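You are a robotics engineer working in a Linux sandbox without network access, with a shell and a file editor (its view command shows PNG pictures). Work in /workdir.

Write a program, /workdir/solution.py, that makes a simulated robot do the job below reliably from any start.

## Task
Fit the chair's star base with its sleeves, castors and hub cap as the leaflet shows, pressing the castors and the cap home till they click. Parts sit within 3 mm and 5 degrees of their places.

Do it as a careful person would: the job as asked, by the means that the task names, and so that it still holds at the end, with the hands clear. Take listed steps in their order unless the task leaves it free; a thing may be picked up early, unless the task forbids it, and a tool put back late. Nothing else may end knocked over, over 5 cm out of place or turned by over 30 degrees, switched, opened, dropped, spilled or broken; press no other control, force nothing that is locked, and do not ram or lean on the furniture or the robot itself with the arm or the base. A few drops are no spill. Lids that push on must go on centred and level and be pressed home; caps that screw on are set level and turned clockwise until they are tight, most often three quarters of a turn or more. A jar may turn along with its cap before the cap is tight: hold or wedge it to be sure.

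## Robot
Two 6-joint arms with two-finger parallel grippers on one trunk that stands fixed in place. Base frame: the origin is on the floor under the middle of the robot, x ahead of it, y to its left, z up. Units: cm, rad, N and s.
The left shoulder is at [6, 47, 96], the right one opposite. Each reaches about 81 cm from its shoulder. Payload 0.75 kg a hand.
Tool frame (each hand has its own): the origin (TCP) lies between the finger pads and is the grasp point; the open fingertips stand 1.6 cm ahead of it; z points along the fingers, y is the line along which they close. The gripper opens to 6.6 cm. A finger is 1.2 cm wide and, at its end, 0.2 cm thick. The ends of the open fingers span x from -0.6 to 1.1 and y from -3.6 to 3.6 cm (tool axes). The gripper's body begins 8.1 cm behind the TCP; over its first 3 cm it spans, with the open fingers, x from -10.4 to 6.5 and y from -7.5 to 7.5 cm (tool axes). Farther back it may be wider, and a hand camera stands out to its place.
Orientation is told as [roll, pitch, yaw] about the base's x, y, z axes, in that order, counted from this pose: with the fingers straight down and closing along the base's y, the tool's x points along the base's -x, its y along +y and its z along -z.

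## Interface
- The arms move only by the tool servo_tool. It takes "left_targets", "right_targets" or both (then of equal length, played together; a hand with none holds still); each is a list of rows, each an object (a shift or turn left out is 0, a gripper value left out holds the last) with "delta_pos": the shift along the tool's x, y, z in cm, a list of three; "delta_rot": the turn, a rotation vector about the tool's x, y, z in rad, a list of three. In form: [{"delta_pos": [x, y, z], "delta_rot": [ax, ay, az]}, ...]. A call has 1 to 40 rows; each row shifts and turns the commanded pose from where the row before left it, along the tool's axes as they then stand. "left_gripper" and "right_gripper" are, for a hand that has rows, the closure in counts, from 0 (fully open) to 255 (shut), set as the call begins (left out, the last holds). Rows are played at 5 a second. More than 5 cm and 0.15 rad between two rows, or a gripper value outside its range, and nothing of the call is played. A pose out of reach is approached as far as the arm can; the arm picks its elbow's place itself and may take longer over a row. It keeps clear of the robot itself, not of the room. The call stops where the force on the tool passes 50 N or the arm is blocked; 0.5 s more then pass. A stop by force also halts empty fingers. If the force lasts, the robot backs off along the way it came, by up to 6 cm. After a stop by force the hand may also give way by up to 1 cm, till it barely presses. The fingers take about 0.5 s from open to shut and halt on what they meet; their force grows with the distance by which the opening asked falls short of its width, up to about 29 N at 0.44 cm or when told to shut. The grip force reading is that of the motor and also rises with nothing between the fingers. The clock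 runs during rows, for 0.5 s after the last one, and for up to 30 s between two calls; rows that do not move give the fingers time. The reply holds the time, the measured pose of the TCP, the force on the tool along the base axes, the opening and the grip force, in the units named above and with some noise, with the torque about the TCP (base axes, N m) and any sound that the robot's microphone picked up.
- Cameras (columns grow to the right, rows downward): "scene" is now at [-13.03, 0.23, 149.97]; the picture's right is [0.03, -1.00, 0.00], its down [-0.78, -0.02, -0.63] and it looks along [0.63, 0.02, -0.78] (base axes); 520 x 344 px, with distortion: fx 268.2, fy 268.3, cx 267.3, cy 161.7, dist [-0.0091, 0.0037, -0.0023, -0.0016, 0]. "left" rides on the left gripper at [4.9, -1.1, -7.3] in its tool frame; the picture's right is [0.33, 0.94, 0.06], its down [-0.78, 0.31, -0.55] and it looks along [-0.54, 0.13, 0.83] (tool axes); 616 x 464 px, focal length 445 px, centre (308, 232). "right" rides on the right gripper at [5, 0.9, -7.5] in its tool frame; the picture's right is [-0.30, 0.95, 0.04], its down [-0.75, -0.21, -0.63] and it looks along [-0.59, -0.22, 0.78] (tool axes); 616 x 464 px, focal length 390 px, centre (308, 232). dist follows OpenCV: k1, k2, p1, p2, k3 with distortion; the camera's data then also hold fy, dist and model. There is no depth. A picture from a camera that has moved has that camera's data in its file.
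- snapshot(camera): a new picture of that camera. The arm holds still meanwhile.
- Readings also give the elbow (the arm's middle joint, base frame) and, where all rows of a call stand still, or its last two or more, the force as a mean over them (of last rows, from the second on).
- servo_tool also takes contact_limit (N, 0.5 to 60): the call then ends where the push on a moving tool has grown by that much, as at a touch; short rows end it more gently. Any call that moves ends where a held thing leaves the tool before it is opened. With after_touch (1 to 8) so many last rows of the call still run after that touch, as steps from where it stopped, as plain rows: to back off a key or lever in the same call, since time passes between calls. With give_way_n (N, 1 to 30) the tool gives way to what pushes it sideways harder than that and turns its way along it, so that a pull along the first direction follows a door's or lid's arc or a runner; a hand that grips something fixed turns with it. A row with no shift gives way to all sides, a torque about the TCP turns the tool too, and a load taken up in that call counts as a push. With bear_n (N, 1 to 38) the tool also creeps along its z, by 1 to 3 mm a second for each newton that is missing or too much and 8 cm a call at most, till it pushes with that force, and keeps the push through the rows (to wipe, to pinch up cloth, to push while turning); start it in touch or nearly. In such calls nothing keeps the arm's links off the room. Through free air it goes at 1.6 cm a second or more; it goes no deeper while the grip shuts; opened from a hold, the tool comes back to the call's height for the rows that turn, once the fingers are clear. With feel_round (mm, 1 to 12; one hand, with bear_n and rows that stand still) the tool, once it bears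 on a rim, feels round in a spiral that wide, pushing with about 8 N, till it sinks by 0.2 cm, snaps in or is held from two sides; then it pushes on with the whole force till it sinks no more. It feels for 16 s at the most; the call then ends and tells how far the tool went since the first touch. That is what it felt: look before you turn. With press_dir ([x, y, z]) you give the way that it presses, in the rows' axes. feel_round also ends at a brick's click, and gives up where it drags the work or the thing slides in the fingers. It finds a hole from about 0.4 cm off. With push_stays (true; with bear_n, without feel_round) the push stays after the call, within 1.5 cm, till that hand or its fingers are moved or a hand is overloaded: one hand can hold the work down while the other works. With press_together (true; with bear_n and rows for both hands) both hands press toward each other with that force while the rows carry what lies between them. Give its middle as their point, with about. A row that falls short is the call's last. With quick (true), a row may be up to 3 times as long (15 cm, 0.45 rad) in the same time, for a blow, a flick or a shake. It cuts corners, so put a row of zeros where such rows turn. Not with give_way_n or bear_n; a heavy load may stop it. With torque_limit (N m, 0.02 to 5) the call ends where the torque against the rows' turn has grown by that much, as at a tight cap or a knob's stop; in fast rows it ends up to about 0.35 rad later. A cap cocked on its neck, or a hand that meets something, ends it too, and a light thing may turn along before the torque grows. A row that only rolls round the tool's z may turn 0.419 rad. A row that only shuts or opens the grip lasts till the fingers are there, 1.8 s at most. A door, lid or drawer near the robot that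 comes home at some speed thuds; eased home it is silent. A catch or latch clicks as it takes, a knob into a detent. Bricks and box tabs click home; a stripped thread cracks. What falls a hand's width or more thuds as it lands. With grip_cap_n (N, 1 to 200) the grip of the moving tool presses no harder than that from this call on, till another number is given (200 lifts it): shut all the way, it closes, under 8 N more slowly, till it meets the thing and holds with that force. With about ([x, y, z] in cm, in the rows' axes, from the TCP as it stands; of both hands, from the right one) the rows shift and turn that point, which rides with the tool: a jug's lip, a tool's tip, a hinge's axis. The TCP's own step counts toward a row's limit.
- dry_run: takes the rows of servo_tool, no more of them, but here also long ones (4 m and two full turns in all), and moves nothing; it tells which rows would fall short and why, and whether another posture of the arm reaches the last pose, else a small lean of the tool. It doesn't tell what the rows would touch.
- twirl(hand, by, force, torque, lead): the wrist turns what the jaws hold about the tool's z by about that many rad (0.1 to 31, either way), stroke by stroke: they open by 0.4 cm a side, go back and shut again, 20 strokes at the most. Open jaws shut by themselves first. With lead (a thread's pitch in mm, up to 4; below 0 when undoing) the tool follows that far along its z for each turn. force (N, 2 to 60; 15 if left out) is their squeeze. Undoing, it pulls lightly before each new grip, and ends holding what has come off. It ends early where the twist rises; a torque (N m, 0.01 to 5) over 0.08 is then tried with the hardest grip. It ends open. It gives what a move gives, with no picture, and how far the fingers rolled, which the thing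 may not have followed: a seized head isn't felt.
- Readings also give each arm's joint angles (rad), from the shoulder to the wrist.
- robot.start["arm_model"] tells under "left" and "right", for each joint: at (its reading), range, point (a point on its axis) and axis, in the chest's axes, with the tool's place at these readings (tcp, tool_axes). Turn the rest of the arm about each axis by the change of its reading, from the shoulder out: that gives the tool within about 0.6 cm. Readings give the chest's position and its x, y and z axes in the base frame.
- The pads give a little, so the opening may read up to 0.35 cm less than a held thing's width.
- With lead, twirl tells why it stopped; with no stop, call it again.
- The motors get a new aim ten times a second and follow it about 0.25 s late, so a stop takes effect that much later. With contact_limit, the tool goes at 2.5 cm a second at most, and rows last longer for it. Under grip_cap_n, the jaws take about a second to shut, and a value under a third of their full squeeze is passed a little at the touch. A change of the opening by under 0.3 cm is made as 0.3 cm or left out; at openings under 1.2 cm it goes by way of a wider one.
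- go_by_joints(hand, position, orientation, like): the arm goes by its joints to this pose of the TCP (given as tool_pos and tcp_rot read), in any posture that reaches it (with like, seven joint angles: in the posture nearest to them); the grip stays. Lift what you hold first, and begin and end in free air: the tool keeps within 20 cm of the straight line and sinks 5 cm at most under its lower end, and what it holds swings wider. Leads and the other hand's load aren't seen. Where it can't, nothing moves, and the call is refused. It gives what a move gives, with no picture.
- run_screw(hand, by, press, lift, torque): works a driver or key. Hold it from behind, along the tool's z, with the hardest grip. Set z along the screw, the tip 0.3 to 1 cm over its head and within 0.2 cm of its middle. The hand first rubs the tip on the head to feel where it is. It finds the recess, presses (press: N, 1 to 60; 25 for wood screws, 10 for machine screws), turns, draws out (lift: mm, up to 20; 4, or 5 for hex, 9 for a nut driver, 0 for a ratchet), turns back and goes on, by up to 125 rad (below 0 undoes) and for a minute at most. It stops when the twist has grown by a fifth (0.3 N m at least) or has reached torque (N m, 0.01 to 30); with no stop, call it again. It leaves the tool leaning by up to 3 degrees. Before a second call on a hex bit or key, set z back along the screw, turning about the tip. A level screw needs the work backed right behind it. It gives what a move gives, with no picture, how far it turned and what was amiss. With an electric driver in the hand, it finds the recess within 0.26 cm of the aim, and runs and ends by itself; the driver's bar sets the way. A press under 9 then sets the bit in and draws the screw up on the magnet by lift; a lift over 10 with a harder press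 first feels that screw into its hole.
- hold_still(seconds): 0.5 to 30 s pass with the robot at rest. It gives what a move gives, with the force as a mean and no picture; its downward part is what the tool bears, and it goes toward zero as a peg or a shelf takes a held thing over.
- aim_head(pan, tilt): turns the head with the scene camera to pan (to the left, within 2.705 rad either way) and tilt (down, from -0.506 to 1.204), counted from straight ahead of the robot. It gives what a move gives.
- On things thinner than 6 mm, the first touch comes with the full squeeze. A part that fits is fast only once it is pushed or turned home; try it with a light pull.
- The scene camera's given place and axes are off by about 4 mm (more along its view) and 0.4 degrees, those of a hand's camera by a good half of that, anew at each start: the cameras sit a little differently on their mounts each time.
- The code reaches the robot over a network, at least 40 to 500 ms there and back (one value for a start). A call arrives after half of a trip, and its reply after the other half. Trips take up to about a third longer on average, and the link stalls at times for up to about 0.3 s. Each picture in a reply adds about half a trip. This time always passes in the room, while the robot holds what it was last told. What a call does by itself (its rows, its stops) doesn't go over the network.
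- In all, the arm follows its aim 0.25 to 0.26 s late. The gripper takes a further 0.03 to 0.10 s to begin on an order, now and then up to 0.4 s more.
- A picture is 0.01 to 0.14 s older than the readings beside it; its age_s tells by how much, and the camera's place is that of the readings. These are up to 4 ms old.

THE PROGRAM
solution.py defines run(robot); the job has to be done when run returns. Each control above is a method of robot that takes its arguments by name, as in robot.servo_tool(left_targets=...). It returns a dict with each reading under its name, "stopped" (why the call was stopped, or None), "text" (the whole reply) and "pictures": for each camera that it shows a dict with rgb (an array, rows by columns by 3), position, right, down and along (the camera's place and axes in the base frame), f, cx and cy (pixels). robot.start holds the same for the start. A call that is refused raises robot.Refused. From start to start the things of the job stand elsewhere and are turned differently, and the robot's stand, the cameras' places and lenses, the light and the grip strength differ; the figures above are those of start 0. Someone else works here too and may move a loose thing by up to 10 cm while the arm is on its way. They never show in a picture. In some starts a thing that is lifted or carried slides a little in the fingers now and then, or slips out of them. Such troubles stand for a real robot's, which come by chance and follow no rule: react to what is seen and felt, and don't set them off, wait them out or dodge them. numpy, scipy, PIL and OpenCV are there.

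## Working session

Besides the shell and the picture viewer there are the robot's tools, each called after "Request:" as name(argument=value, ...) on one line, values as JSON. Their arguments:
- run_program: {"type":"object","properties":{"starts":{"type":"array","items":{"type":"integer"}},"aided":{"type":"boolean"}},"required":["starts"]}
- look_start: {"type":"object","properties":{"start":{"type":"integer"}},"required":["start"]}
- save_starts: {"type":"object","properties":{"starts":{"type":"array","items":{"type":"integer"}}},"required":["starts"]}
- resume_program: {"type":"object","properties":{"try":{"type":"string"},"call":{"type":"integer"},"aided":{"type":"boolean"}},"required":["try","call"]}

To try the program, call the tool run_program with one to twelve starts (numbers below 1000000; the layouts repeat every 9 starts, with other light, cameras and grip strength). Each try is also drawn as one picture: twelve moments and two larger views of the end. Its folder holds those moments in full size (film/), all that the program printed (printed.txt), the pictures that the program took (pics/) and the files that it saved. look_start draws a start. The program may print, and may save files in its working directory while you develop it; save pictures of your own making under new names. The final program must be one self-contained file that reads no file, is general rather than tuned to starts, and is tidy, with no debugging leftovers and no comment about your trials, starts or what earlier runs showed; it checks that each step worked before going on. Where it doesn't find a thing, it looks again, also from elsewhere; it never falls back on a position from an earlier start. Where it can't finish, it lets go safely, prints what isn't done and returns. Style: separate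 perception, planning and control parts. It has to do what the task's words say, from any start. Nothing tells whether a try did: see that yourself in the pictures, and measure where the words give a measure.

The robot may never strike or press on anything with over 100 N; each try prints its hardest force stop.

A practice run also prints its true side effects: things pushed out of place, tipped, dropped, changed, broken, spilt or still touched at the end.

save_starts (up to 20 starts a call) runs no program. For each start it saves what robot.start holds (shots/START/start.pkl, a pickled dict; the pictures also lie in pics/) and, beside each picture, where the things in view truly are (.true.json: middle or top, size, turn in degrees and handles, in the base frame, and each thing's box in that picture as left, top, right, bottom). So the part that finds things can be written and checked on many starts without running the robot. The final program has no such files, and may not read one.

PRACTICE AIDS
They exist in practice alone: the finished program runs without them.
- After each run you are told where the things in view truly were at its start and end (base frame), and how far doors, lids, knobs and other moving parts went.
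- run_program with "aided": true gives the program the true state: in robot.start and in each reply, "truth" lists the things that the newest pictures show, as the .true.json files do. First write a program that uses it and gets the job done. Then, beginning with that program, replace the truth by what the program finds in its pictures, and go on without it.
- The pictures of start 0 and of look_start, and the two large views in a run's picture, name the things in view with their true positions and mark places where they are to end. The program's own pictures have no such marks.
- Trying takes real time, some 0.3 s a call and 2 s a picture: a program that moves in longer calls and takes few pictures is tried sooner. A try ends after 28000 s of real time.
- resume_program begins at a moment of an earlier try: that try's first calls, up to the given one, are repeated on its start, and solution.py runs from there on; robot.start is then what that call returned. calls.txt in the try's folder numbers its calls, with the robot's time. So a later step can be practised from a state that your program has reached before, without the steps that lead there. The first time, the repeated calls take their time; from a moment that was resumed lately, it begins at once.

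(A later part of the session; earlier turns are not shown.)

```bash
cd /workdir && cat src/10_geometry.py src/20_shapes.py
```

```text
"""Fit a chair's star base with its five sleeves, five castors and hub cap.

The parts go on in the leaflet's order.  Both hands turn the base on the table to bring
each leg within reach.  Lengths are in cm, angles in rad; a pose is a 4 x 4 matrix.
"""
from collections import namedtuple
from copy import copy
from dataclasses import dataclass
from functools import lru_cache
from itertools import product

import cv2
import numpy as np
from scipy.spatial import ConvexHull
from scipy.spatial.transform import Rotation

SIDES = ("left", "right")
OPEN_GAP = 6.6


class Trouble(Exception):
    """A step did not work."""


# ======================================================================================
# Geometry
# ======================================================================================

DOWN = np.diag([-1.0, 1.0, -1.0, 1.0])  # the tool with its fingers straight down


def pose(position=(0, 0, 0), rotation=None):
    result = np.eye(4)
    result[:3, 3] = position
    if rotation is not None:
        result[:3, :3] = rotation
    return result


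def shift(x=0.0, y=0.0, z=0.0):
    return pose((x, y, z))


def turn(x=0.0, y=0.0, z=0.0):
    """The pose that turns by a rotation vector."""
    return pose(rotation=cv2.Rodrigues(np.array([x, y, z], float))[0])


def nudge(step):
    """The pose of a shift and a rotation vector, given as six numbers."""
    return pose(step[:3], cv2.Rodrigues(np.array(step[3:], float))[0])


def hand_pose(position, yaw=0.0, tilt=0.0):
    """A tool that faces along yaw, its fingers tilted forward from straight down."""
    return pose(position) @ turn(z=yaw) @ turn(y=-tilt) @ DOWN


def scaled(frame, factor):
    return pose(frame[:3, 3] * factor, frame[:3, :3])


def inverse(frame):
    return pose(-frame[:3, 3] @ frame[:3, :3], frame[:3, :3].T)


def step_between(first, second):
    """The shift and rotation vector, in the axes of first, that lead to second."""
    change = inverse(first) @ second
    return np.r_[change[:3, 3], Rotation.from_matrix(change[:3, :3]).as_rotvec()]


def moved(frame, points):
    return np.asarray(points, float) @ frame[:3, :3].T + frame[:3, 3]


def unit(vectors):
    return vectors / np.maximum(np.linalg.norm(vectors, axis=-1, keepdims=True), 1e-9)


def wrapped(angle):
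    return (angle + np.pi) % (2 * np.pi) - np.pi


def heading(vector):
    return np.arctan2(vector[1], vector[0])


def apart(first, second):
    """The distance between two points as seen from above."""
    return np.hypot(first[0] - second[0], first[1] - second[1])


def lean(frame):
    """The angle between a pose's z and the vertical."""
    return np.arccos(np.clip(frame[2, 2], -1, 1))


def twist(first, second):
    """The angle by which two poses are turned against each other."""
    return np.arccos(np.clip((np.sum(first[:3, :3] * second[:3, :3]) - 1) / 2, -1, 1))


def line(first, second, stride=3.0, swing=0.12):
    """Evenly spaced poses that lead from first (left out) to second."""
    step = step_between(first, second)
    count = int(np.ceil(max(np.linalg.norm(step[:3]) / stride, np.linalg.norm(step[3:]) / swing, 1)))
    return [first @ nudge(step * (i + 1) / count) for i in range(count)]


class Linkage:
    """Kinematics of one arm: waist, shoulder, elbow, forearm roll, wrist pitch, wrist roll."""

    JOINTS = [0, 1, 3, 4, 5, 6]
    NEUTRAL_AXES = np.eye(3)[[2, 1, 1, 2, 1, 2]]

    def __init__(self, model, chest):
        points, axes = np.array(model["point"]), np.array(model["axis"])
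        back, neutral, self.signs = np.eye(4), [], np.ones(6)
        for i, j in enumerate(self.JOINTS):
            neutral.append(moved(back, points[j]))
            self.signs[i] = np.sign(back[:3, :3] @ axes[j] @ self.NEUTRAL_AXES[i])
            back = back @ pose(points[j]) @ turn(*(-model["at"][j] * axes[j])) @ pose(-points[j])
        self.shoulder = np.round(chest, 1) + points[1]
        self.upper = (neutral[2] - neutral[1]) * [1, 0, 1]
        self.fore = np.linalg.norm(points[5] - points[3])
        self.hand = np.linalg.norm(model["tcp"] - points[5])
        self.limits = np.sort(np.array(model["range"])[self.JOINTS] * self.signs[:, None], axis=1)

    def frames(self, q):
        """The frames at the six joints and at the tool."""
        links = (self.shoulder, (0, 0, 0), self.upper, (0, 0, self.fore), (0, 0, 0), (0, 0, 0))
        chain, frame = [], np.eye(4)
        for link, axis, angle in zip(links, self.NEUTRAL_AXES, q):
            frame = frame @ pose(link, cv2.Rodrigues(axis * angle)[0])
            chain.append(frame)
        return chain + [frame @ shift(z=self.hand)]

    def forward(self, q):
        return self.frames(q)[-1]

    def levers(self, q, point):
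        """The joints' torques (N m) for each newton that a point of the tool pushes down with."""
        *joints, tool = self.frames(q)
        return np.array([np.cross(moved(tool, point) - frame[:3, 3], frame[:3, :3] @ axis)[2] / 100
                         for frame, axis in zip(joints, self.NEUTRAL_AXES)])

    def wrist(self, tool):
        """From the shoulder to the wrist."""
        return tool[:3, 3] - self.hand * tool[:3, 2] - self.shoulder

    def solve(self, tool):
        """The joint angles, elbow up, that put the tool at a pose."""
        wrist, upper = self.wrist(tool), np.linalg.norm(self.upper)
        crank = np.arctan2(self.upper[0], self.upper[2])
        bend = np.arccos(np.clip((wrist @ wrist - upper**2 - self.fore**2) / (2 * upper * self.fore), -1, 1))
        rise = np.arctan2(self.fore * np.sin(bend), upper + self.fore * np.cos(bend))
        waist, elbow = heading(wrist), bend + crank
        shoulder = np.arctan2(np.hypot(*wrist[:2]), wrist[2]) - rise - crank
        rest = (turn(z=waist) @ turn(y=shoulder + elbow)).T @ tool
        return np.array([waist, shoulder, elbow, heading(rest[:, 2]), lean(rest),
                         np.arctan2(rest[2, 1], -rest[2, 0])])

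    def overhang(self, q):
        """How far, in m, the wrist stands out from the shoulder; the arm sags with it."""
        return (self.upper[0] * np.cos(q[1]) + self.upper[2] * np.sin(q[1])
                + self.fore * np.sin(q[1] + q[2])) / 100

    def as_read(self, q):
        """Joint angles in the form that the robot uses."""
        return np.insert(q * self.signs, 2, 0.0).tolist()


# ======================================================================================
# The shapes of the parts, at their nominal size
# ======================================================================================

# An edge's tone tells whether its inside is the paler side, the darker side or either.
PALE, DARK, EITHER = range(3)
TONE_MIXES = np.array([[0.0, 0.0, 1.0], [-0.8, -0.2, 0.0]], np.float32)


class Piece:
    """A convex solid, or a flat face seen from one side.  Its outline is looked for if it has a tone."""

    def __init__(self, corners, tone=None, facing=None):
        self.corners, self.tone, self.facing = np.array(corners, float), tone, facing
        self.middle = (self.corners.min(0) + self.corners.max(0)) / 2
        self.radius = np.linalg.norm(self.corners - self.middle, axis=1).max()
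        if facing is None:
            self.walls = np.unique(ConvexHull(self.corners).equations.round(5), axis=0)

    def placed(self, frame):
        facing = None if self.facing is None else frame[:3, :3] @ self.facing
        return Piece(moved(frame, self.corners), self.tone, facing)

    def distance(self, points):
        """About how far the nearest of some points is from this solid; below zero inside."""
        return (points @ self.walls[:, :3].T + self.walls[:, 3]).max(1).min()

    def hides(self, eye, points, margin):
        """Which points lie in or behind this solid, grown by a margin, as seen from the eye."""
        rays = points - eye
        hidden = np.linalg.norm(np.cross(unit(rays), self.middle - eye), axis=1) < self.radius + margin
        if hidden.any():
            room = margin - self.walls[:, :3] @ eye - self.walls[:, 3]
            rate = rays[hidden] @ self.walls[:, :3].T + 1e-12
            enter = np.where(rate < 0, room / rate, 0).max(1)
            leave = np.where(rate > 0, room / rate, 1).min(1)
            hidden[hidden] = enter < np.minimum(leave, 1)
        return hidden


def circle(radius, height, count=48):
    angles = np.arange(count) * 2 * np.pi / count
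    return np.c_[radius * np.cos(angles), radius * np.sin(angles), np.full(count, height)]


def lathed(profile, tone=None):
    """A solid about z through (radius, height) pairs."""
    return Piece(np.vstack([circle(*ring) for ring in profile]), tone)


def disc(radius, height, tone, side=1):
    return Piece(circle(radius, height), tone, np.array([0, 0, side], float))


def placed(shape, frame):
    return [piece.placed(frame) for piece in shape]


def solids(shape):
    return [piece for piece in shape if piece.facing is None]


# The base has its origin on the table under the hub and its first leg along x.
LEG_STEP = 2 * np.pi / 5
LEG_LENGTH, LEG_TOP, SOCKET_TOP, HUB_TOP, BEVEL = 24.0, 2.83, 3.99, 5.1, 0.21


def leg_half_width(radius):
    return 2.489 - 0.0462 * radius


def base_shape():
    edge = np.array([[r, side * leg_half_width(r), LEG_TOP] for r in np.linspace(3.2, 22.9, 11) for side in (1, -1)])
    socket = [lathed([(1.85, 0), (1.85, SOCKET_TOP)]), disc(1.85, SOCKET_TOP, PALE), disc(0.805, SOCKET_TOP, DARK)]
    leg = [Piece(edge, PALE, np.array([0, 0, 1.0])), Piece(np.vstack([edge, edge * [1, 1, 0]]))]
    leg += placed(socket, shift(LEG_LENGTH))
    hub = [lathed([(4.116, 0), (4.116, HUB_TOP - 0.25)]), disc(4.116, HUB_TOP, PALE), disc(2.403, HUB_TOP, DARK)]
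    return hub + [piece for i in range(5) for piece in placed(leg, turn(z=i * LEG_STEP))]


# A part has its origin on its axis, in the face that it rests on when it is home.
SLEEVE_TOP = 0.95
AXLE, WHEEL_RADIUS = np.array([1.5, 0.0, 3.43]), 2.443


def sleeve_shape():
    return [lathed([(1.174, 0), (1.174, 0.755), (1.15, 0.78)], PALE), disc(0.553, 0.78, DARK),
            lathed([(0.7, -2.15), (0.8, -2.0), (0.8, 0.1)], PALE)]


def castor_shape(wheel_tones=(EITHER, DARK), stem_tone=None):
    rim, face = wheel_tones
    wheel = [lathed([(WHEEL_RADIUS, 0.917), (WHEEL_RADIUS, 2.02), (2.112, 2.197)], rim), disc(1.746, 2.215, face)]
    profile = [(1.476, 4.82), (3.36, 4.12), (3.4, 2.2), (1.5, 1.0), (-0.9, 1.0), (-0.9, 3.15)]
    housing = [(x, y, z) for x, z in profile for y in (-0.573, 0.573)]
    body = [Piece(housing), Piece(housing[:4], rim, np.array([0.35, 0, 0.94])),
            lathed([(1.0, 0.137), (1.0, 2.2)], DARK), lathed([(1.05, 1.8), (1.05, 2.3)]),
            lathed([(0.35, -2.3), (0.55, -2.05), (0.55, 0.2)], stem_tone)]
    return body + [piece for side in (1, -1) for piece in placed(wheel, pose(AXLE) @ turn(side * np.pi / 2))]


# The castor with only its collar, or its collar and stem, looked for.
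COLLAR, COLLAR_AND_STEM = castor_shape((None, None)), castor_shape((None, None), EITHER)


def cap_shape():
    return [lathed([(2.817, 0), (2.817, 0.97), (2.547, 1.245), (1.2, 1.418)], EITHER), disc(2.817, 0.97, EITHER),
            lathed([(2.225, -0.773), (2.368, -0.63), (2.368, 0.1)])]


# The sleeves stand ready on a rack with pegs, the castors in a block.
RACK_TOP, BLOCK_TOP, CASTOR_LEAN = 1.18, 3.0, 0.08


def board_shape(length, width, height):
    corners = np.array(list(product((-length / 2, length / 2), (-width / 2, width / 2), (0, height))))
    return [Piece(corners), Piece(corners[1::2], EITHER, np.array([0, 0, 1.0]))]


def rack_shape():
    peg = lathed([(0.42, 0), (0.42, RACK_TOP + 1.2)])
    return board_shape(27.2, 5.84, RACK_TOP) + [peg.placed(shift(5.44 * i)) for i in range(-2, 3)]


def all_round(rests, count, arc=2 * np.pi):
    return [turn(z=i * arc / count) @ rest for rest in rests for i in range(count)]


def laid(shape, turns):
    """The poses in which a shape, turned in these ways, rests on the ground."""
    return [shift(z=-min(moved(way, piece.corners)[:, 2].min() for piece in shape)) @ way for way in turns]


# The pads close on the frame's origin, along its y; the hand can tilt about that line through an arc.
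# On a round part, the spin tells by how much the grip is turned against the first one.
Grip = namedtuple("Grip", "frame width cost arc spin", defaults=(0.0, 2 * np.pi, 0.0))


def round_grips(frame, width, cost=0.0):
    return [Grip(turn(z=spin + half) @ frame, width, cost, spin=spin)
            for half in (0, np.pi) for spin in np.arange(12) * np.pi / 12]


@dataclass(frozen=True, eq=False)
class Kind:
    name: str
    count: int
    shape: list
    radius: float
    rests: list                 # the poses in which it stands ready, from the table's top
    falls: list = ()            # the poses in which it may end up on the table, or on its holder
    tipped: list = ()           # poses from which it drops into the most similar of those
    holder_top: float = 0.0
    middle: tuple = (0, 0, 0)
    foot: float = 0.0           # how deep it goes into its seat
    grips: list = ()
    crown: tuple = (0, 0, 0)    # where a fingertip can bear on it from above
    tilt: float = 0.1           # the hand's tilt at which its camera sees enough of it
    clicks: bool = False


QUARTER = np.pi / 2
BASE = Kind("base", 1, base_shape(), 25.9, all_round([pose()], 28, LEG_STEP))
RACK = Kind("rack", 1, rack_shape(), 13.9, all_round([pose()], 60, np.pi))
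BLOCK = Kind("block", 1, board_shape(26.0, 16.4, BLOCK_TOP), 15.4, all_round([pose()], 60, np.pi))
SLEEVE = Kind(
    "sleeve", 5, sleeve_shape(), 1.2, [shift(z=2.15 + RACK_TOP)],
    falls=laid(sleeve_shape(), [pose(), turn(y=np.pi)] + all_round([turn(y=1.39)], 24)),
    tipped=laid(sleeve_shape(), all_round([turn(y=1.85), turn(y=-1.85)], 12)), holder_top=RACK_TOP,
    middle=(0, 0, 0.4), foot=2.15, crown=(0, 0.8, SLEEVE_TOP),
    grips=round_grips(shift(z=0.45), 2.3) + round_grips(shift(z=-1.3) @ turn(y=np.pi), 1.6, 0.4)
    + [Grip(shift(z=-0.6) @ turn(way), 3.1, 0.8) for way in (QUARTER, -QUARTER)])
CASTOR = Kind(
    "castor", 5, castor_shape(), 3.0, all_round([shift(z=BLOCK_TOP) @ turn(y=CASTOR_LEAN)], 24),
    falls=laid(castor_shape(), all_round([turn(y=0.95), turn(z=0.26) @ turn(y=-1.62)], 12)
               + all_round([turn(QUARTER), turn(-QUARTER)], 6)), holder_top=BLOCK_TOP,
    middle=AXLE, foot=2.3, crown=(1.1, 1.4, 5.85), tilt=0.3, clicks=True,
    grips=[Grip(shift(0.8, 0, 3.2) @ way, 4.5) for way in all_round([pose()], 2)]
    + [Grip(pose(AXLE) @ turn(y=swing) @ turn(z=way) @ shift(-1.5), 4.9, 1.0, np.pi)
       for swing in np.arange(12) * np.pi / 6 for way in (QUARTER, -QUARTER)])
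CAP = Kind(
    "cap", 1, cap_shape(), 2.85, [shift(z=0.773)],
    middle=(0, 0, 0.5), foot=0.773, crown=(0, 0.6, 1.42), clicks=True,
    grips=round_grips(shift(z=0.65), 5.6))
LEG_GRIP, LEG_WIDTH = (21.2, 0, 1.3), 3.0  # where the fingertips hold a leg, just behind its socket

# Points midway between the fingers, in the tool's frame: at their ends, and where they hold a part.
FINGERTIP = np.array([0.5, 0.0, 1.6])
PAD = np.array([0.5, 0.0, 1.15])
FINGER_CORNER = np.array([1.0, 0.0, 1.6])  # their lowest point when the hand tilts forward


def fingers_shape(gap):
    """Both fingers, in the tool's frame."""
    finger = np.array([[0.03, -0.13, 1.32], [1.11, -0.12, 1.33], [-2.23, 0.49, -5.0], [2.25, 2.81, -5.0],
                       [0.95, 0.1, 1.34], [-2.0, 2.8, -5.0], [2.0, 0.5, -5.0]])
    return [Piece((finger + [0, gap / 2, 0]) * [1, side, 1], DARK) for side in (1, -1)]
```

```bash
cd /workdir && cat src/30_vision.py | head -520
```

```text
# ======================================================================================
# Perception: matching shapes to the edges in a picture
# ======================================================================================

Outline = namedtuple("Outline", "points pixels normals tones")
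Match = namedtuple("Match", "step information support count")


def camera_pose(picture):
    axes = np.array([picture["right"], picture["down"], picture["along"]]).T
    return pose(picture["position"], Rotation.from_matrix(axes).as_matrix())


class View:
    """A picture with its lens, and the arms' joint angles and finger gaps when it was taken."""

    def __init__(self, camera, picture, joints, gaps):
        self.camera, self.joints, self.gaps, self.told = camera, joints, gaps, camera_pose(picture)
        self.focal = np.array([picture["f"], picture.get("fy", picture["f"])])
        self.centre = np.array([picture["cx"], picture["cy"]]) - 0.5
        self.distortion = picture.get("dist")
        self.rgb = cv2.GaussianBlur(np.asarray(picture["rgb"], np.float32), (0, 0), 0.8)
        self.size = np.array(self.rgb.shape[1::-1])
        self.clear = np.zeros(self.rgb.shape[:2], np.uint8)
        self.clear[3:-3, 3:-3] = 1
        self._slopes = {}

    def project(self, points):
        """The pixels of points in the camera's frame."""
        flat = points[..., :2] / np.maximum(points[..., 2:], 0.2)
        if self.distortion is not None:
            k1, k2, p1, p2, k3 = self.distortion
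            square = np.minimum((flat**2).sum(-1, keepdims=True), 4.0)
            radial = 1 + square * (k1 + square * (k2 + square * k3))
            flat = flat * (radial + 2 * (flat @ [p2, p1])[..., None]) + square * [p2, p1]
        return flat * self.focal + self.centre

    def cells(self, pixels):
        cell = np.clip(np.rint(pixels), 0, self.size - 1).astype(int)
        return cell[..., 1], cell[..., 0]

    def shows(self, pixels):
        return self.clear[self.cells(pixels)] > 0

    def without(self, shape, frame):
        """This view less the part of it that a shape covers."""
        view = copy(self)
        view.clear, view._slopes = self.clear.copy(), {}
        for piece in shape:
            hull = cv2.convexHull(np.rint(self.project(moved(frame, piece.corners))).astype(np.int32))
            cv2.fillConvexPoly(view.clear, hull, 0)
            cv2.polylines(view.clear, [hull], True, 0, 12)
        return view

    def slopes(self, blur):
        """For each tone the outward normal of the edge at each pixel, with faint and strong edges made more alike."""
        if blur not in self._slopes:
            down, right = np.gradient(cv2.GaussianBlur(self.rgb, (0, 0), blur), axis=(0, 1))
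            fall = -(right + 1j * down)
            tones = np.dstack([fall @ TONE_MIXES.T, np.sqrt((fall**2).sum(-1))])
            tones *= self.clear[..., None] / (np.abs(tones) + 7.0 / blur)
            tones[..., EITHER] *= tones[..., EITHER] / (np.abs(tones[..., EITHER]) + 1e-6)
            self._slopes[blur] = tones
        return self._slopes[blur]

    def edges_near(self, outline, reach):
        """Along each normal: how far off the best edge lies, and its strength."""
        offsets = np.arange(-reach - 1, reach + 1.01, 0.5)
        sideways = outline.normals[:, ::-1] * [1, -1]
        spots = outline.pixels[:, None] + offsets[:, None] * outline.normals[:, None]
        profile = np.mean([cv2.remap(self.rgb, np.float32(spots + aside * sideways[:, None]), None, cv2.INTER_LINEAR,
                                     borderMode=cv2.BORDER_REPLICATE) for aside in (-1.2, 0.0, 1.2)], axis=0)
        fall = profile[:, :-2] - profile[:, 2:]
        fall = np.dstack([fall @ TONE_MIXES.T, 0.8 * np.linalg.norm(fall, axis=-1)])[np.arange(len(fall)), :, outline.tones]
        before, here, after, offsets = fall[:, :-2], fall[:, 1:-1], fall[:, 2:], offsets[2:-2]
        peaks = np.where((here >= before) & (here >= after), np.maximum(here, 0), 0)
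        best = np.arange(len(peaks)), (np.sqrt(peaks) * np.exp(-0.5 * (offsets / reach)**2)).argmax(1)
        bend = np.minimum(before[best] - 2 * here[best] + after[best], -1e-6)
        return offsets[best[1]] + np.clip(0.25 * (before[best] - after[best]) / bend, -0.25, 0.25), peaks[best]


def piece_outline(view, piece, frame, spacing):
    """Points round a piece's silhouette (in its own frame) and their outward normals in the picture."""
    corners = piece.corners[moved(frame, piece.corners)[:, 2] > 1.0]
    if len(corners) < 3:
        return np.zeros((0, 3)), np.zeros((0, 2))
    seen = moved(frame, corners)
    pixels = view.project(seen)
    start = cv2.convexHull(pixels.astype(np.float32), returnPoints=False)[:, 0]
    end = np.roll(start, -1)
    sides = pixels[end] - pixels[start]
    marks = np.r_[0, np.cumsum(np.linalg.norm(sides, axis=1))]
    count = int(np.clip(marks[-1] / spacing, 10, 600))
    along = np.interp((np.arange(count) + 0.5) * marks[-1] / count, marks, np.arange(len(marks)))
    side = np.minimum(along.astype(int), len(start) - 1)
    near, far = (1 + side - along) / seen[start[side], 2], (along - side) / seen[end[side], 2]
    share = (far / (near + far))[:, None]
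    normals = unit(sides[side][:, ::-1] * [1, -1])
    normals *= np.sign(((pixels[start[side]] - pixels[start].mean(0)) * normals).sum(1))[:, None]
    return corners[start[side]] * (1 - share) + corners[end[side]] * share, normals


def whole_outline(view, shape, frame, spacing=5.0):
    """The edges that a shape at a pose (camera frame) turns to the camera."""
    eye = inverse(frame)[:3, 3]
    pieces = [piece for piece in shape if piece.tone is not None
              and (piece.facing is None or piece.facing @ unit(eye - piece.middle) > 0.12)]
    traced = [piece_outline(view, piece, frame, spacing) for piece in pieces]
    points = np.vstack([np.zeros((0, 3))] + [trace[0] for trace in traced])
    normals = np.vstack([np.zeros((0, 2))] + [trace[1] for trace in traced])
    tones = np.array([piece.tone for piece, trace in zip(pieces, traced) for _ in trace[0]], int)
    keep = np.ones(len(points), bool)
    for piece in solids(shape):
        keep[keep] = ~piece.hides(eye, points[keep], -0.02)
    return Outline(points[keep], view.project(moved(frame, points[keep])), normals[keep], tones[keep])


def outline_of(view, shape, frame, screens=(), spacing=5.0):
    """The edges that a picture would show of a shape.  Screens are (shape, pose) that may hide it."""
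    outline = whole_outline(view, shape, frame, spacing)
    keep = view.shows(outline.pixels)
    for other, other_frame in screens:
        back = inverse(other_frame)
        theirs = moved(back @ frame, outline.points)
        for piece in solids(other):
            keep[keep] = ~piece.hides(back[:3, 3], theirs[keep], 0.08)
    return Outline(*(field[keep] for field in outline))


def likeness(view, outline, trials, blur):
    """How well an outline meets the picture's edges, for many trial places (camera frame) of its points."""
    normals = outline.normals @ [1, -1j]
    rows, columns = view.cells(view.project(trials))
    return (view.slopes(blur)[rows, columns, outline.tones] @ normals**(1 + (outline.tones == EITHER))).real / len(normals)


def thinned(outline, count):
    return Outline(*(field[::len(outline.points) // count + 1] for field in outline))


def rough_step(view, outline, frame, doubt):
    """Search the poses that the doubt (a covariance) allows, from coarse to fine."""
    chance = np.random.default_rng(0)
    outline, spread = thinned(outline, 160), np.linalg.cholesky(doubt)
    coarsest = float(np.clip(np.rint(np.ptp(outline.pixels, axis=0).max() / 50), 1, 4))
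    best = np.zeros((1, 6))
    for width, count, blur in ((1.3, 4000, coarsest), (0.4, 1500, coarsest), (0.2, 1000, min(coarsest, 2.0)),
                               (0.08, 800, min(coarsest, 2.0))):
        draws = best[chance.integers(len(best), size=count)] + width * chance.normal(size=(count, 6)) @ spread.T
        draws = np.vstack([best, draws])
        oddness = (np.linalg.solve(spread, draws.T)**2).sum(0)
        trials = outline.points @ Rotation.from_rotvec(-draws[:, 3:]).as_matrix() + draws[:, None, :3]
        best = draws[np.argsort(0.002 * oddness - likeness(view, outline, moved(frame, trials), blur))[:12]]
    return best[0]


def match(view, shape, frame, doubt, screens=()):
    """Fit a shape to the picture's edges, starting from a pose (camera frame) with a covariance."""
    nothing = Match(np.zeros(6), np.zeros((6, 6)), 0.0, 0)
    outline = outline_of(view, shape, frame, screens)
    if len(outline.points) < 12:
        return nothing
    step = rough_step(view, outline, frame, doubt)
    prior = np.linalg.inv(doubt)
    spacing = float(np.clip(len(outline.points) / 60, 2.5, 6))
    for reach in (6.0, 4.0, 3.0, 2.0, 2.0):
        here = frame @ nudge(step)
        outline = outline_of(view, shape, here, screens, spacing)
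        if len(outline.points) < 12:
            return nothing
        offsets, strength = view.edges_near(outline, reach)
        rates = np.array([((view.project(moved(frame @ nudge(step + probe), outline.points)) - outline.pixels)
                           * outline.normals).sum(1) / 1e-4 for probe in 1e-4 * np.eye(6)]).T
        change = np.zeros(6)
        for _ in range(5):
            misses = offsets - rates @ change
            weights = np.clip(strength - 1.0, 0, 3) / 3 / (1 + (misses * 4 / reach)**2) * (2 / reach)**2
            swelling = rates.T @ weights  # blur may move all edges outward alike
            information = rates.T @ (rates * weights[:, None]) - np.outer(swelling, swelling) / (weights.sum() + 25)
            pull = rates.T @ (weights * offsets) - swelling * (weights @ offsets) / (weights.sum() + 25)
            change = np.linalg.solve(information + prior, pull - prior @ step)
        step = step + change
    tolerance = np.clip(0.04 * view.focal[0] / moved(here, outline.points)[:, 2], 1.3, 1.8)
    met = (np.abs(offsets - rates @ change) < tolerance) & (strength > 1.5)
    return Match(step, information, met.mean(), len(met))


def likely_poses(view, kind, rests, ground, radius):
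    """Places on the ground (a pose in the camera's frame) where a kind may be, each with a few poses; best first."""
    tile = float(np.clip(3 * kind.radius, 9, 2 * radius))
    ticks = tile * np.arange(-np.rint(radius / tile), np.rint(radius / tile) + 1)
    found = []
    for x, y in product(ticks, ticks):
        corners = moved(ground @ shift(x, y, rests[0][2, 3]), circle(0.45 * tile, 0, 6))
        if np.hypot(x, y) > radius + tile / 2 or not view.shows(view.project(corners)).any():
            continue
        pixel = max(corners[:, 2].mean(), 12) / view.focal[0]
        blur = float(np.clip(np.rint(kind.radius / pixel / 12), 2, 3))
        offsets = np.arange(-tile / 2, tile / 2, blur * pixel)
        grid = np.dstack(np.meshgrid(offsets, offsets, 0)).reshape(-1, 3)
        for rest in rests:
            frame = ground @ shift(x, y) @ rest
            outline = thinned(whole_outline(view, kind.shape, frame), 80)
            if len(outline.points) < 12:
                continue
            scores = likeness(view, outline, moved(frame, outline.points) + (grid @ ground[:3, :3].T)[:, None], blur)
            tops = cv2.dilate(scores.reshape(len(offsets), -1), np.ones((9, 9))).ravel()
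            found += [(scores[i], pose(grid[i] + [x, y, 0]) @ rest) for i in np.flatnonzero(scores >= np.maximum(tops, 0.2))]
    places = []
    for _, frame in sorted(found, key=lambda entry: -entry[0])[:1500]:
        middle = moved(frame, kind.middle)
        place = next((poses for poses in places if apart(middle, moved(poses[0], kind.middle)) < 1.5 * kind.radius), None)
        if place is None:
            places.append([frame])
        elif len(place) < 3 and all(twist(frame, other) > 0.3 for other in place):
            place.append(frame)
    return places
```

```bash
cd /workdir && cat src/35_belief.py src/70_scout.py
```

```text
# ======================================================================================
# Perception: what is known of the robot's errors and the things' poses
# ======================================================================================

class Belief:
    """A Kalman filter over named groups of numbers."""

    def __init__(self):
        self.mean, self.cov, self.slots = np.zeros(0), np.zeros((0, 0)), {}

    def __getitem__(self, name):
        return self.mean[self.slots[name]]

    def reset(self, name, spread, mean=0.0):
        """Start a group afresh, unrelated to the others."""
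        if name not in self.slots:
            self.slots[name] = np.arange(len(spread)) + len(self.mean)
            self.mean, self.cov = np.pad(self.mean, (0, len(spread))), np.pad(self.cov, (0, len(spread)))
        self.fade(name, 0.0, spread)
        self.mean[self.slots[name]] = mean

    def widen(self, name, spread):
        self.cov[self.slots[name], self.slots[name]] += np.square(spread)

    def fade(self, name, kept, spread):
        """Let a group drift back toward zero mean and its full spread."""
        slot = self.slots[name]
        self.mean[slot] *= kept
        self.cov[slot] *= kept
        self.cov[:, slot] *= kept
        self.widen(name, np.sqrt(1 - kept**2) * np.asarray(spread))

    def linearise(self, function, names):
        """A pose that depends on some groups, and its rates of change with all numbers."""
        value, rates = function(), np.zeros((6, len(self.mean)))
        for index in np.concatenate([self.slots[name] for name in names]):
            self.mean[index] += 1e-5
            rates[:, index] = step_between(value, function()) / 1e-5
            self.mean[index] -= 1e-5
        return value, rates

    def absorb(self, rates, doubt, found):
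        """Take in a match that was made under the given doubt."""
        gain = self.cov @ rates.T @ np.linalg.inv(doubt)
        self.mean += gain @ found.step
        self.cov -= gain @ (doubt - np.linalg.inv(np.linalg.inv(doubt) + found.information)) @ gain.T
        self.cov = (self.cov + self.cov.T) / 2


class Thing:
    """The base, a holder or a part.  Its carrier is None (the table), a hand's side or the base."""

    def __init__(self, kind):
        self.kind, self.carrier, self.anchor = kind, None, np.eye(4)
        self.origin, self.width = None, None  # where a hand took it from, and its width between the fingers


class World:
    """The true poses of the tools, cameras and things, as far as the pictures have shown them."""

    OFFSETS = [0.02, 0.02, 0.025, 0.045, 0.045, 0.06, 0.015]  # each joint's zero, and the shoulder's sag
    WOBBLE = [0.0008, 0.001, 0.0012, 0.0015, 0.0015, 0.002]   # play that changes with the posture
    MOUNT = [0.2, 0.2, 0.3, 0.003, 0.003, 0.003]
    SAG = 0.01
    SHIFTED = [0.3, 0.3, 0.3, 0.05, 0.05, 0.05]               # doubts about a part's pose
    FALLEN = [0.8, 0.8, 0.6, 0.08, 0.08, 0.15]

    def __init__(self, start, linkages):
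        self.linkages, self.belief = linkages, Belief()
        self.base, self.things = Thing(BASE), []
        self.mounts = {side: inverse(read_pose(start, side)) @ camera_pose(start["pictures"][side]) for side in SIDES}
        self.belief.reset("size", [0.035], 1.0)
        self.belief.reset("table", [1.5], linkages["left"].shoulder[2] - 22.0)
        self.belief.reset("scene", [0.4, 0.4, 0.8, 0.007, 0.007, 0.007])
        for side in SIDES:
            self.belief.reset(("offsets", side), self.OFFSETS)
            self.belief.reset(("wobble", side), self.WOBBLE)
            self.belief.reset(("mount", side), self.MOUNT)

    @property
    def size(self):
        """The parts' size against their nominal one."""
        return self.belief["size"][0]

    @property
    def table(self):
        return self.belief["table"][0]

    def sized(self, point):
        return self.size * np.array(point, float)

    def joint_errors(self, side, q):
        """True joint angles less the ones that are read."""
        offsets = self.belief["offsets", side]
        errors = offsets[:6] + self.belief["wobble", side]
        errors[1] += (self.SAG + offsets[6]) * self.linkages[side].overhang(q)
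        return errors

    def tool(self, side, q):
        return self.linkages[side].forward(q + self.joint_errors(side, q))

    def note_motion(self, side, change):
        self.belief.fade(("wobble", side), 0.98 * np.exp(-np.abs(change).max() / 0.4), self.WOBBLE)
        self.belief.widen(("offsets", side), np.full(7, 0.0006 * np.sqrt(np.abs(change).max())))

    def mount(self, side):
        return self.mounts[side] @ nudge(self.belief["mount", side])

    def camera(self, view):
        if view.camera == "scene":
            return view.told @ nudge(self.belief["scene"])
        return self.tool(view.camera, view.joints[view.camera]) @ self.mount(view.camera)

    def carrier_pose(self, carrier, joints=None):
        if carrier is None:
            return shift(z=self.table)
        return self.tool(carrier, joints[carrier]) if carrier in SIDES else self.where(carrier)

    def local(self, thing):
        """A thing's pose on its carrier."""
        step = self.belief[thing]
        middle = pose(thing.anchor[:3, 3] + step[:3], (turn(*step[3:]) @ thing.anchor)[:3, :3])
        return middle @ pose(-self.sized(thing.kind.middle))

    def where(self, thing, joints=None):
        return self.carrier_pose(thing.carrier, joints) @ self.local(thing)

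    def middle(self, thing):
        return moved(self.where(thing), self.sized(thing.kind.middle))

    def carried(self, carrier):
        return [thing for thing in self.things if thing.carrier == carrier]

    def loose(self, kind):
        return [thing for thing in self.carried(None) if thing.kind is kind]

    def missing(self, kind):
        return kind.count - sum(thing.kind is kind for thing in self.things)

    def put(self, thing, carrier, local, spread):
        """Set a thing's pose on a carrier; the spread is about its middle, in the carrier's axes."""
        thing.carrier, thing.anchor = carrier, local @ pose(self.sized(thing.kind.middle))
        self.belief.reset(thing, spread)
        if thing not in self.things:
            self.things.append(thing)

    def forget(self, thing):
        self.things.remove(thing)

    def nominal(self, frame):
        """A pose in the camera's frame, scaled so that a part of nominal size looks the same."""
        return scaled(frame, 1 / self.size)

    def seen_at(self, thing, view):
        return self.nominal(inverse(self.camera(view)) @ self.where(thing, view.joints))

    def screens(self, view, thing):
        """What may hide a thing in a view."""
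        screens = [(other.kind.shape, self.seen_at(other, view)) for other in self.things if other is not thing]
        for side in SIDES:
            tool = inverse(self.camera(view)) @ self.tool(side, view.joints[side])
            screens.append((fingers_shape(view.gaps[side] / self.size), self.nominal(tool)))
        return screens

    def beyond_fingers(self, view):
        if view.camera == "scene":
            return view
        return view.without(fingers_shape(view.gaps[view.camera]), inverse(self.mount(view.camera)))

    def see_fingers(self, view):
        """Correct a hand camera's place on its hand by the fingers' outline."""
        frame, rates = self.belief.linearise(lambda: inverse(self.mount(view.camera)), [("mount", view.camera)])
        doubt = rates @ self.belief.cov @ rates.T + np.diag([0.03, 0.03, 0.05, 1e-3, 1e-3, 1e-3])**2
        found = match(view, fingers_shape(view.gaps[view.camera]), frame, doubt)
        if found.support > 0.5:
            self.belief.absorb(rates, doubt, found)
        return found.support > 0.5

    def compare(self, thing, view):
        """Fit a thing to a picture near its believed pose.  Gives what the belief needs to absorb the match."""
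        names = ["size", "table", "scene", thing] + [thing.carrier] * isinstance(thing.carrier, Thing)
        names += product(("offsets", "wobble", "mount"), {view.camera, thing.carrier} & set(SIDES))
        frame, rates = self.belief.linearise(lambda: self.seen_at(thing, view), names)
        doubt = rates @ self.belief.cov @ rates.T + np.diag([0.012] * 3 + [0.01 / thing.kind.radius] * 3)**2
        free = view if thing.carrier == view.camera else self.beyond_fingers(view)
        return rates, doubt, match(free, thing.kind.shape, frame, doubt, self.screens(view, thing))

    def see(self, thing, view, enough=0.6):
        """Look for a thing where it is believed to be; if it is there, correct the belief."""
        rates, doubt, found = self.compare(thing, view)
        if found.support < enough or found.count < 35:
            return False
        self.belief.absorb(rates, doubt, found)
        return True

    def find_collar(self, castor, view):
        """A castor's wheels look alike however they are turned: take the way in which its collar and stem show."""
        free, screens = self.beyond_fingers(view), self.screens(view, castor)
        local, seen = self.local(castor), self.seen_at(castor, view)
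        level = moved(self.nominal(local), AXLE)[2] - WHEEL_RADIUS
        in_block = level > BLOCK_TOP + 0.45

        def evidence(way):
            frame, stem_height = seen @ way, moved(self.nominal(local) @ way, [0, 0, -CASTOR.foot])[2] - level
            if lean(local @ way @ turn(y=-CASTOR_LEAN)) > 0.07 if in_block else stem_height < -0.7:
                return -np.inf
            outline = outline_of(free, COLLAR if in_block else COLLAR_AND_STEM, frame, screens, 2.0)
            length = 2.0 * len(outline.points) * frame[2, 3] / view.focal[0]
            shown = length and length * (likeness(free, outline, moved(frame, outline.points), 2.0) - 0.25)
            return shown - 0.15 * max(stem_height - 1.4, 0)

        best = max((pose(AXLE) @ turn(z=flip) @ turn(y=swing) @ pose(-AXLE)
                    for flip in (0, np.pi) for swing in np.arange(0, 2 * np.pi, 0.05)), key=evidence)
        if twist(best, pose()) > 0.12 and evidence(best) > evidence(pose()) + 0.6:
            self.put(castor, None, local @ scaled(best, self.size), self.SHIFTED)

    def sightings(self, kind, view, rests, centre, radius):
        """Places near a point where a picture may show a thing of this kind, each with a few poses on the table."""
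        ground = shift(centre[0], centre[1])
        seen = self.nominal(inverse(self.camera(view)) @ shift(z=self.table) @ ground)
        return [[ground @ scaled(frame, self.size) for frame in place]
                for place in likely_poses(self.beyond_fingers(view), kind, rests, seen, radius)]

    def discover_base(self, view, centre, radius):
        """Search a picture for the base.  Its legs keep their numbers; the first starts out toward the robot."""
        first_leg = heading(self.where(self.base)[:, 0]) if self.base in self.things else np.pi
        for frame, *_ in self.sightings(BASE, view, BASE.rests, centre, radius)[:1]:
            legs_on = np.rint(wrapped(first_leg - heading(frame[:, 0])) / LEG_STEP)
            self.put(self.base, None, frame @ turn(z=legs_on * LEG_STEP), [2, 2, 0, 0, 0, 0.04])
            return self.see(self.base, view, 0.5)
        return False

    def discover(self, kind, view, centre, radius, fallen):
        """Search a picture for things of a kind that are not known yet, and that may have fallen."""
        rests, spread = kind.rests, [0.8, 0.8, 0.5 * bool(kind.foot), 0.01, 0.01, 0.12]
        if fallen and kind.falls:
            rests = rests + [shift(z=level) @ fall for level in (0, kind.holder_top) for fall in kind.falls]
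            spread = self.FALLEN

        def support(frame):
            self.put(thing, None, frame, spread)
            found = self.compare(thing, view)[-1]
            return found.support * found.count / (found.count + 20)

        for place in self.sightings(kind, view, rests, centre, radius)[:10]:
            if not self.missing(kind):
                break
            thing = Thing(kind)
            self.put(thing, None, place[0], spread)
            if not self.is_double(thing, view):
                self.put(thing, None, max(place, key=support), spread)
                if fallen and kind is CASTOR and self.see(thing, view):
                    self.find_collar(thing, view)
                if self.see(thing, view, 0.75) and not self.is_double(thing, view):
                    continue
            self.forget(thing)

    def is_double(self, thing, view):
        """Whether another thing of its kind is known on the line of sight to a thing."""
        eye = self.camera(view)[:3, 3]
        sight = unit(self.middle(thing) - eye)
        return any(np.linalg.norm(np.cross(sight, self.middle(other) - eye)) < 0.8 * thing.kind.radius
                   for other in self.things
                   if other is not thing and other.kind is thing.kind and other.carrier not in SIDES)

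    def obstacles(self, ignored=None):
        """The things that no hand holds, each as its kind and the pose that leads into its frame."""
        return [(thing.kind, inverse(self.where(thing)))
                for thing in self.things if thing is not ignored and thing.carrier not in SIDES]


# ======================================================================================
# The job: looking round
# ======================================================================================

IN_HAND = np.array([0.3, 0.03, 0.3, 0.01, 0.1, 0.01])     # how far a part may slide between the fingers
PIVOTING = np.array([0.08, 0.03, 0.08, 0.01, 0.1, 0.01])  # how far a light touch may move it there
LOOSE = np.array([0.15, 0.15, 0.08, 0.015, 0.015, 0.03])  # how far a loose part may shift unnoticed
ON_TABLE = np.array([0.15, 0.15, 0, 0, 0, 0.006])         # how far the base may creep while it is worked on


class Scout:
    """Takes the cameras to where they can find the base and the parts."""

    def __init__(self, rig):
        self.rig, self.world, self.planner = rig, rig.world, rig.planner

    def view_from(self, side, tool, **options):
        self.rig.travel(side, tool, **options)
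        return self.rig.look(side)

    def overviews(self, centre):
        """Pictures of the table, from elsewhere each time."""
        yield self.rig.look("scene")
        if "head pan, tilt" in self.rig.robot.start:
            for pan, tilt in ((0.0, 0.85), (0.35, 0.75), (-0.35, 0.75)):
                self.rig.call("aim_head", pan=pan, tilt=tilt)
                yield self.rig.look("scene")
        for side in SIDES:
            view = self.view_from(side, self.planner.viewpoint(side, centre, 50))
            self.rig.park(side)
            yield view

    def find_base(self):
        for side in SIDES:
            self.rig.park(side)
        centre = np.array([58.0, 0.0, self.world.table])
        if not any(self.world.discover_base(view, centre, 32) for view in self.overviews(centre)):
            raise Trouble("the base is nowhere to be seen")

    def check_base(self, side):
        """Look where the base lies, and give the picture.  If it has gone, find it and follow it with the hand."""
        world, base = self.world, self.world.base
        stance = inverse(world.where(base)) @ self.rig.tool(side)
        for height in (None, 0, 6):
            if height is not None:
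                self.find_base()
                self.rig.travel(side, self.planner.within_reach(side, shift(z=height) @ world.where(base) @ stance))
            view = self.rig.look(side)
            world.belief.widen(base, ON_TABLE)
            if world.see(base, view):
                return view
        raise Trouble(f"the {side} camera does not find the base")

    def inspect(self, side, part):
        """Whether a part is on the base, as seen from here or else from two other sides."""
        for swing in (None, 0.6, -0.6):
            if swing is not None:
                self.rig.travel(side, self.planner.viewpoint(side, self.world.middle(part), 25, swing))
            if self.world.see(part, self.check_base(side)):
                return True
        return False

    def calibrate(self, side):
        """Learn an arm's errors by looking at its fingers, and at the base from several postures."""
        hub = self.world.middle(self.world.base)
        seen = 0
        for aside, distance, swing, tilt in ((0, 42, 0, 0), (0.5, 32, -0.5, 0.15), (-0.5, 30, 0.55, 0.2),
                                             (0.2, 26, 0.1, 0.35), (-0.3, 38, -0.3, 0), (0.3, 38, 0.4, 0)):
            target = moved(pose(hub) @ turn(z=self.planner.bearing(side, hub) + aside), [-10, 0, LEG_TOP])
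            view = self.view_from(side, self.planner.viewpoint(side, target, distance, swing, tilt), gap=OPEN_GAP)
            self.world.see_fingers(view)
            seen += self.world.see(self.world.base, view, 0.7)
            if seen == 4:
                return
        if seen < 2:
            raise Trouble(f"the {side} camera does not find the base")

    def glance(self, side, kinds, place, swing, fallen):
        world, target = self.world, np.array([place[0], place[1], self.world.table + 3])
        view = self.view_from(side, self.planner.viewpoint(side, target, 33, swing), gap=OPEN_GAP)
        for thing in world.carried(None):
            world.see(thing, view, 0.75)
        for kind in kinds:
            world.discover(kind, view, target, 18, fallen)

    def spots(self, lanes, rows):
        """Places on both sides of the base, each with the hand that looks there."""
        hub = self.world.middle(self.world.base)
        return [(side, (ahead, hub[1] + lane * outward(side))) for lane, side, ahead in product(lanes, SIDES, rows)]

    def search(self, side, kind, place):
        """Look for a lost part at a place and round it, from up to three sides."""
        nearby = sorted(self.spots((16, 38, 56), (34, 52, 70)), key=lambda spot: apart(spot[1], place))
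        for swing, (side, place) in product((0.0, 0.7, -0.7), [(side, place)] + nearby[1:5]):
            if self.world.missing(kind):
                self.glance(side, [kind], place, swing, True)

    def find_parts(self, kinds, fallen):
        """Search the table: first where parts are set out ready, then all over and from other sides."""
        tour = [(spot, 0.0, fallen) for spot in self.spots((38, 52), (41, 58))]
        tour += [(spot, swing, True) for swing in (0.6, -0.6) for spot in self.spots((38, 56, 14), (34, 52, 70))]
        for (side, place), swing, fallen in tour:
            wanted = [kind for kind in kinds if self.world.missing(kind)]
            if wanted:
                self.glance(side, wanted, place, swing, fallen)

    def find_holder(self, holder, parts):
        """Look for the rack or the block round the parts that it holds."""
        for swing in (0.0, 0.6, -0.6):
            if parts and self.world.missing(holder):
                side, centre = self.planner.hand_for(parts[0]), np.mean([self.world.middle(part) for part in parts], 0)
                view = self.view_from(side, self.planner.viewpoint(side, centre, 42, swing, -0.3))
                self.world.discover(holder, view, centre, 5, False)
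```

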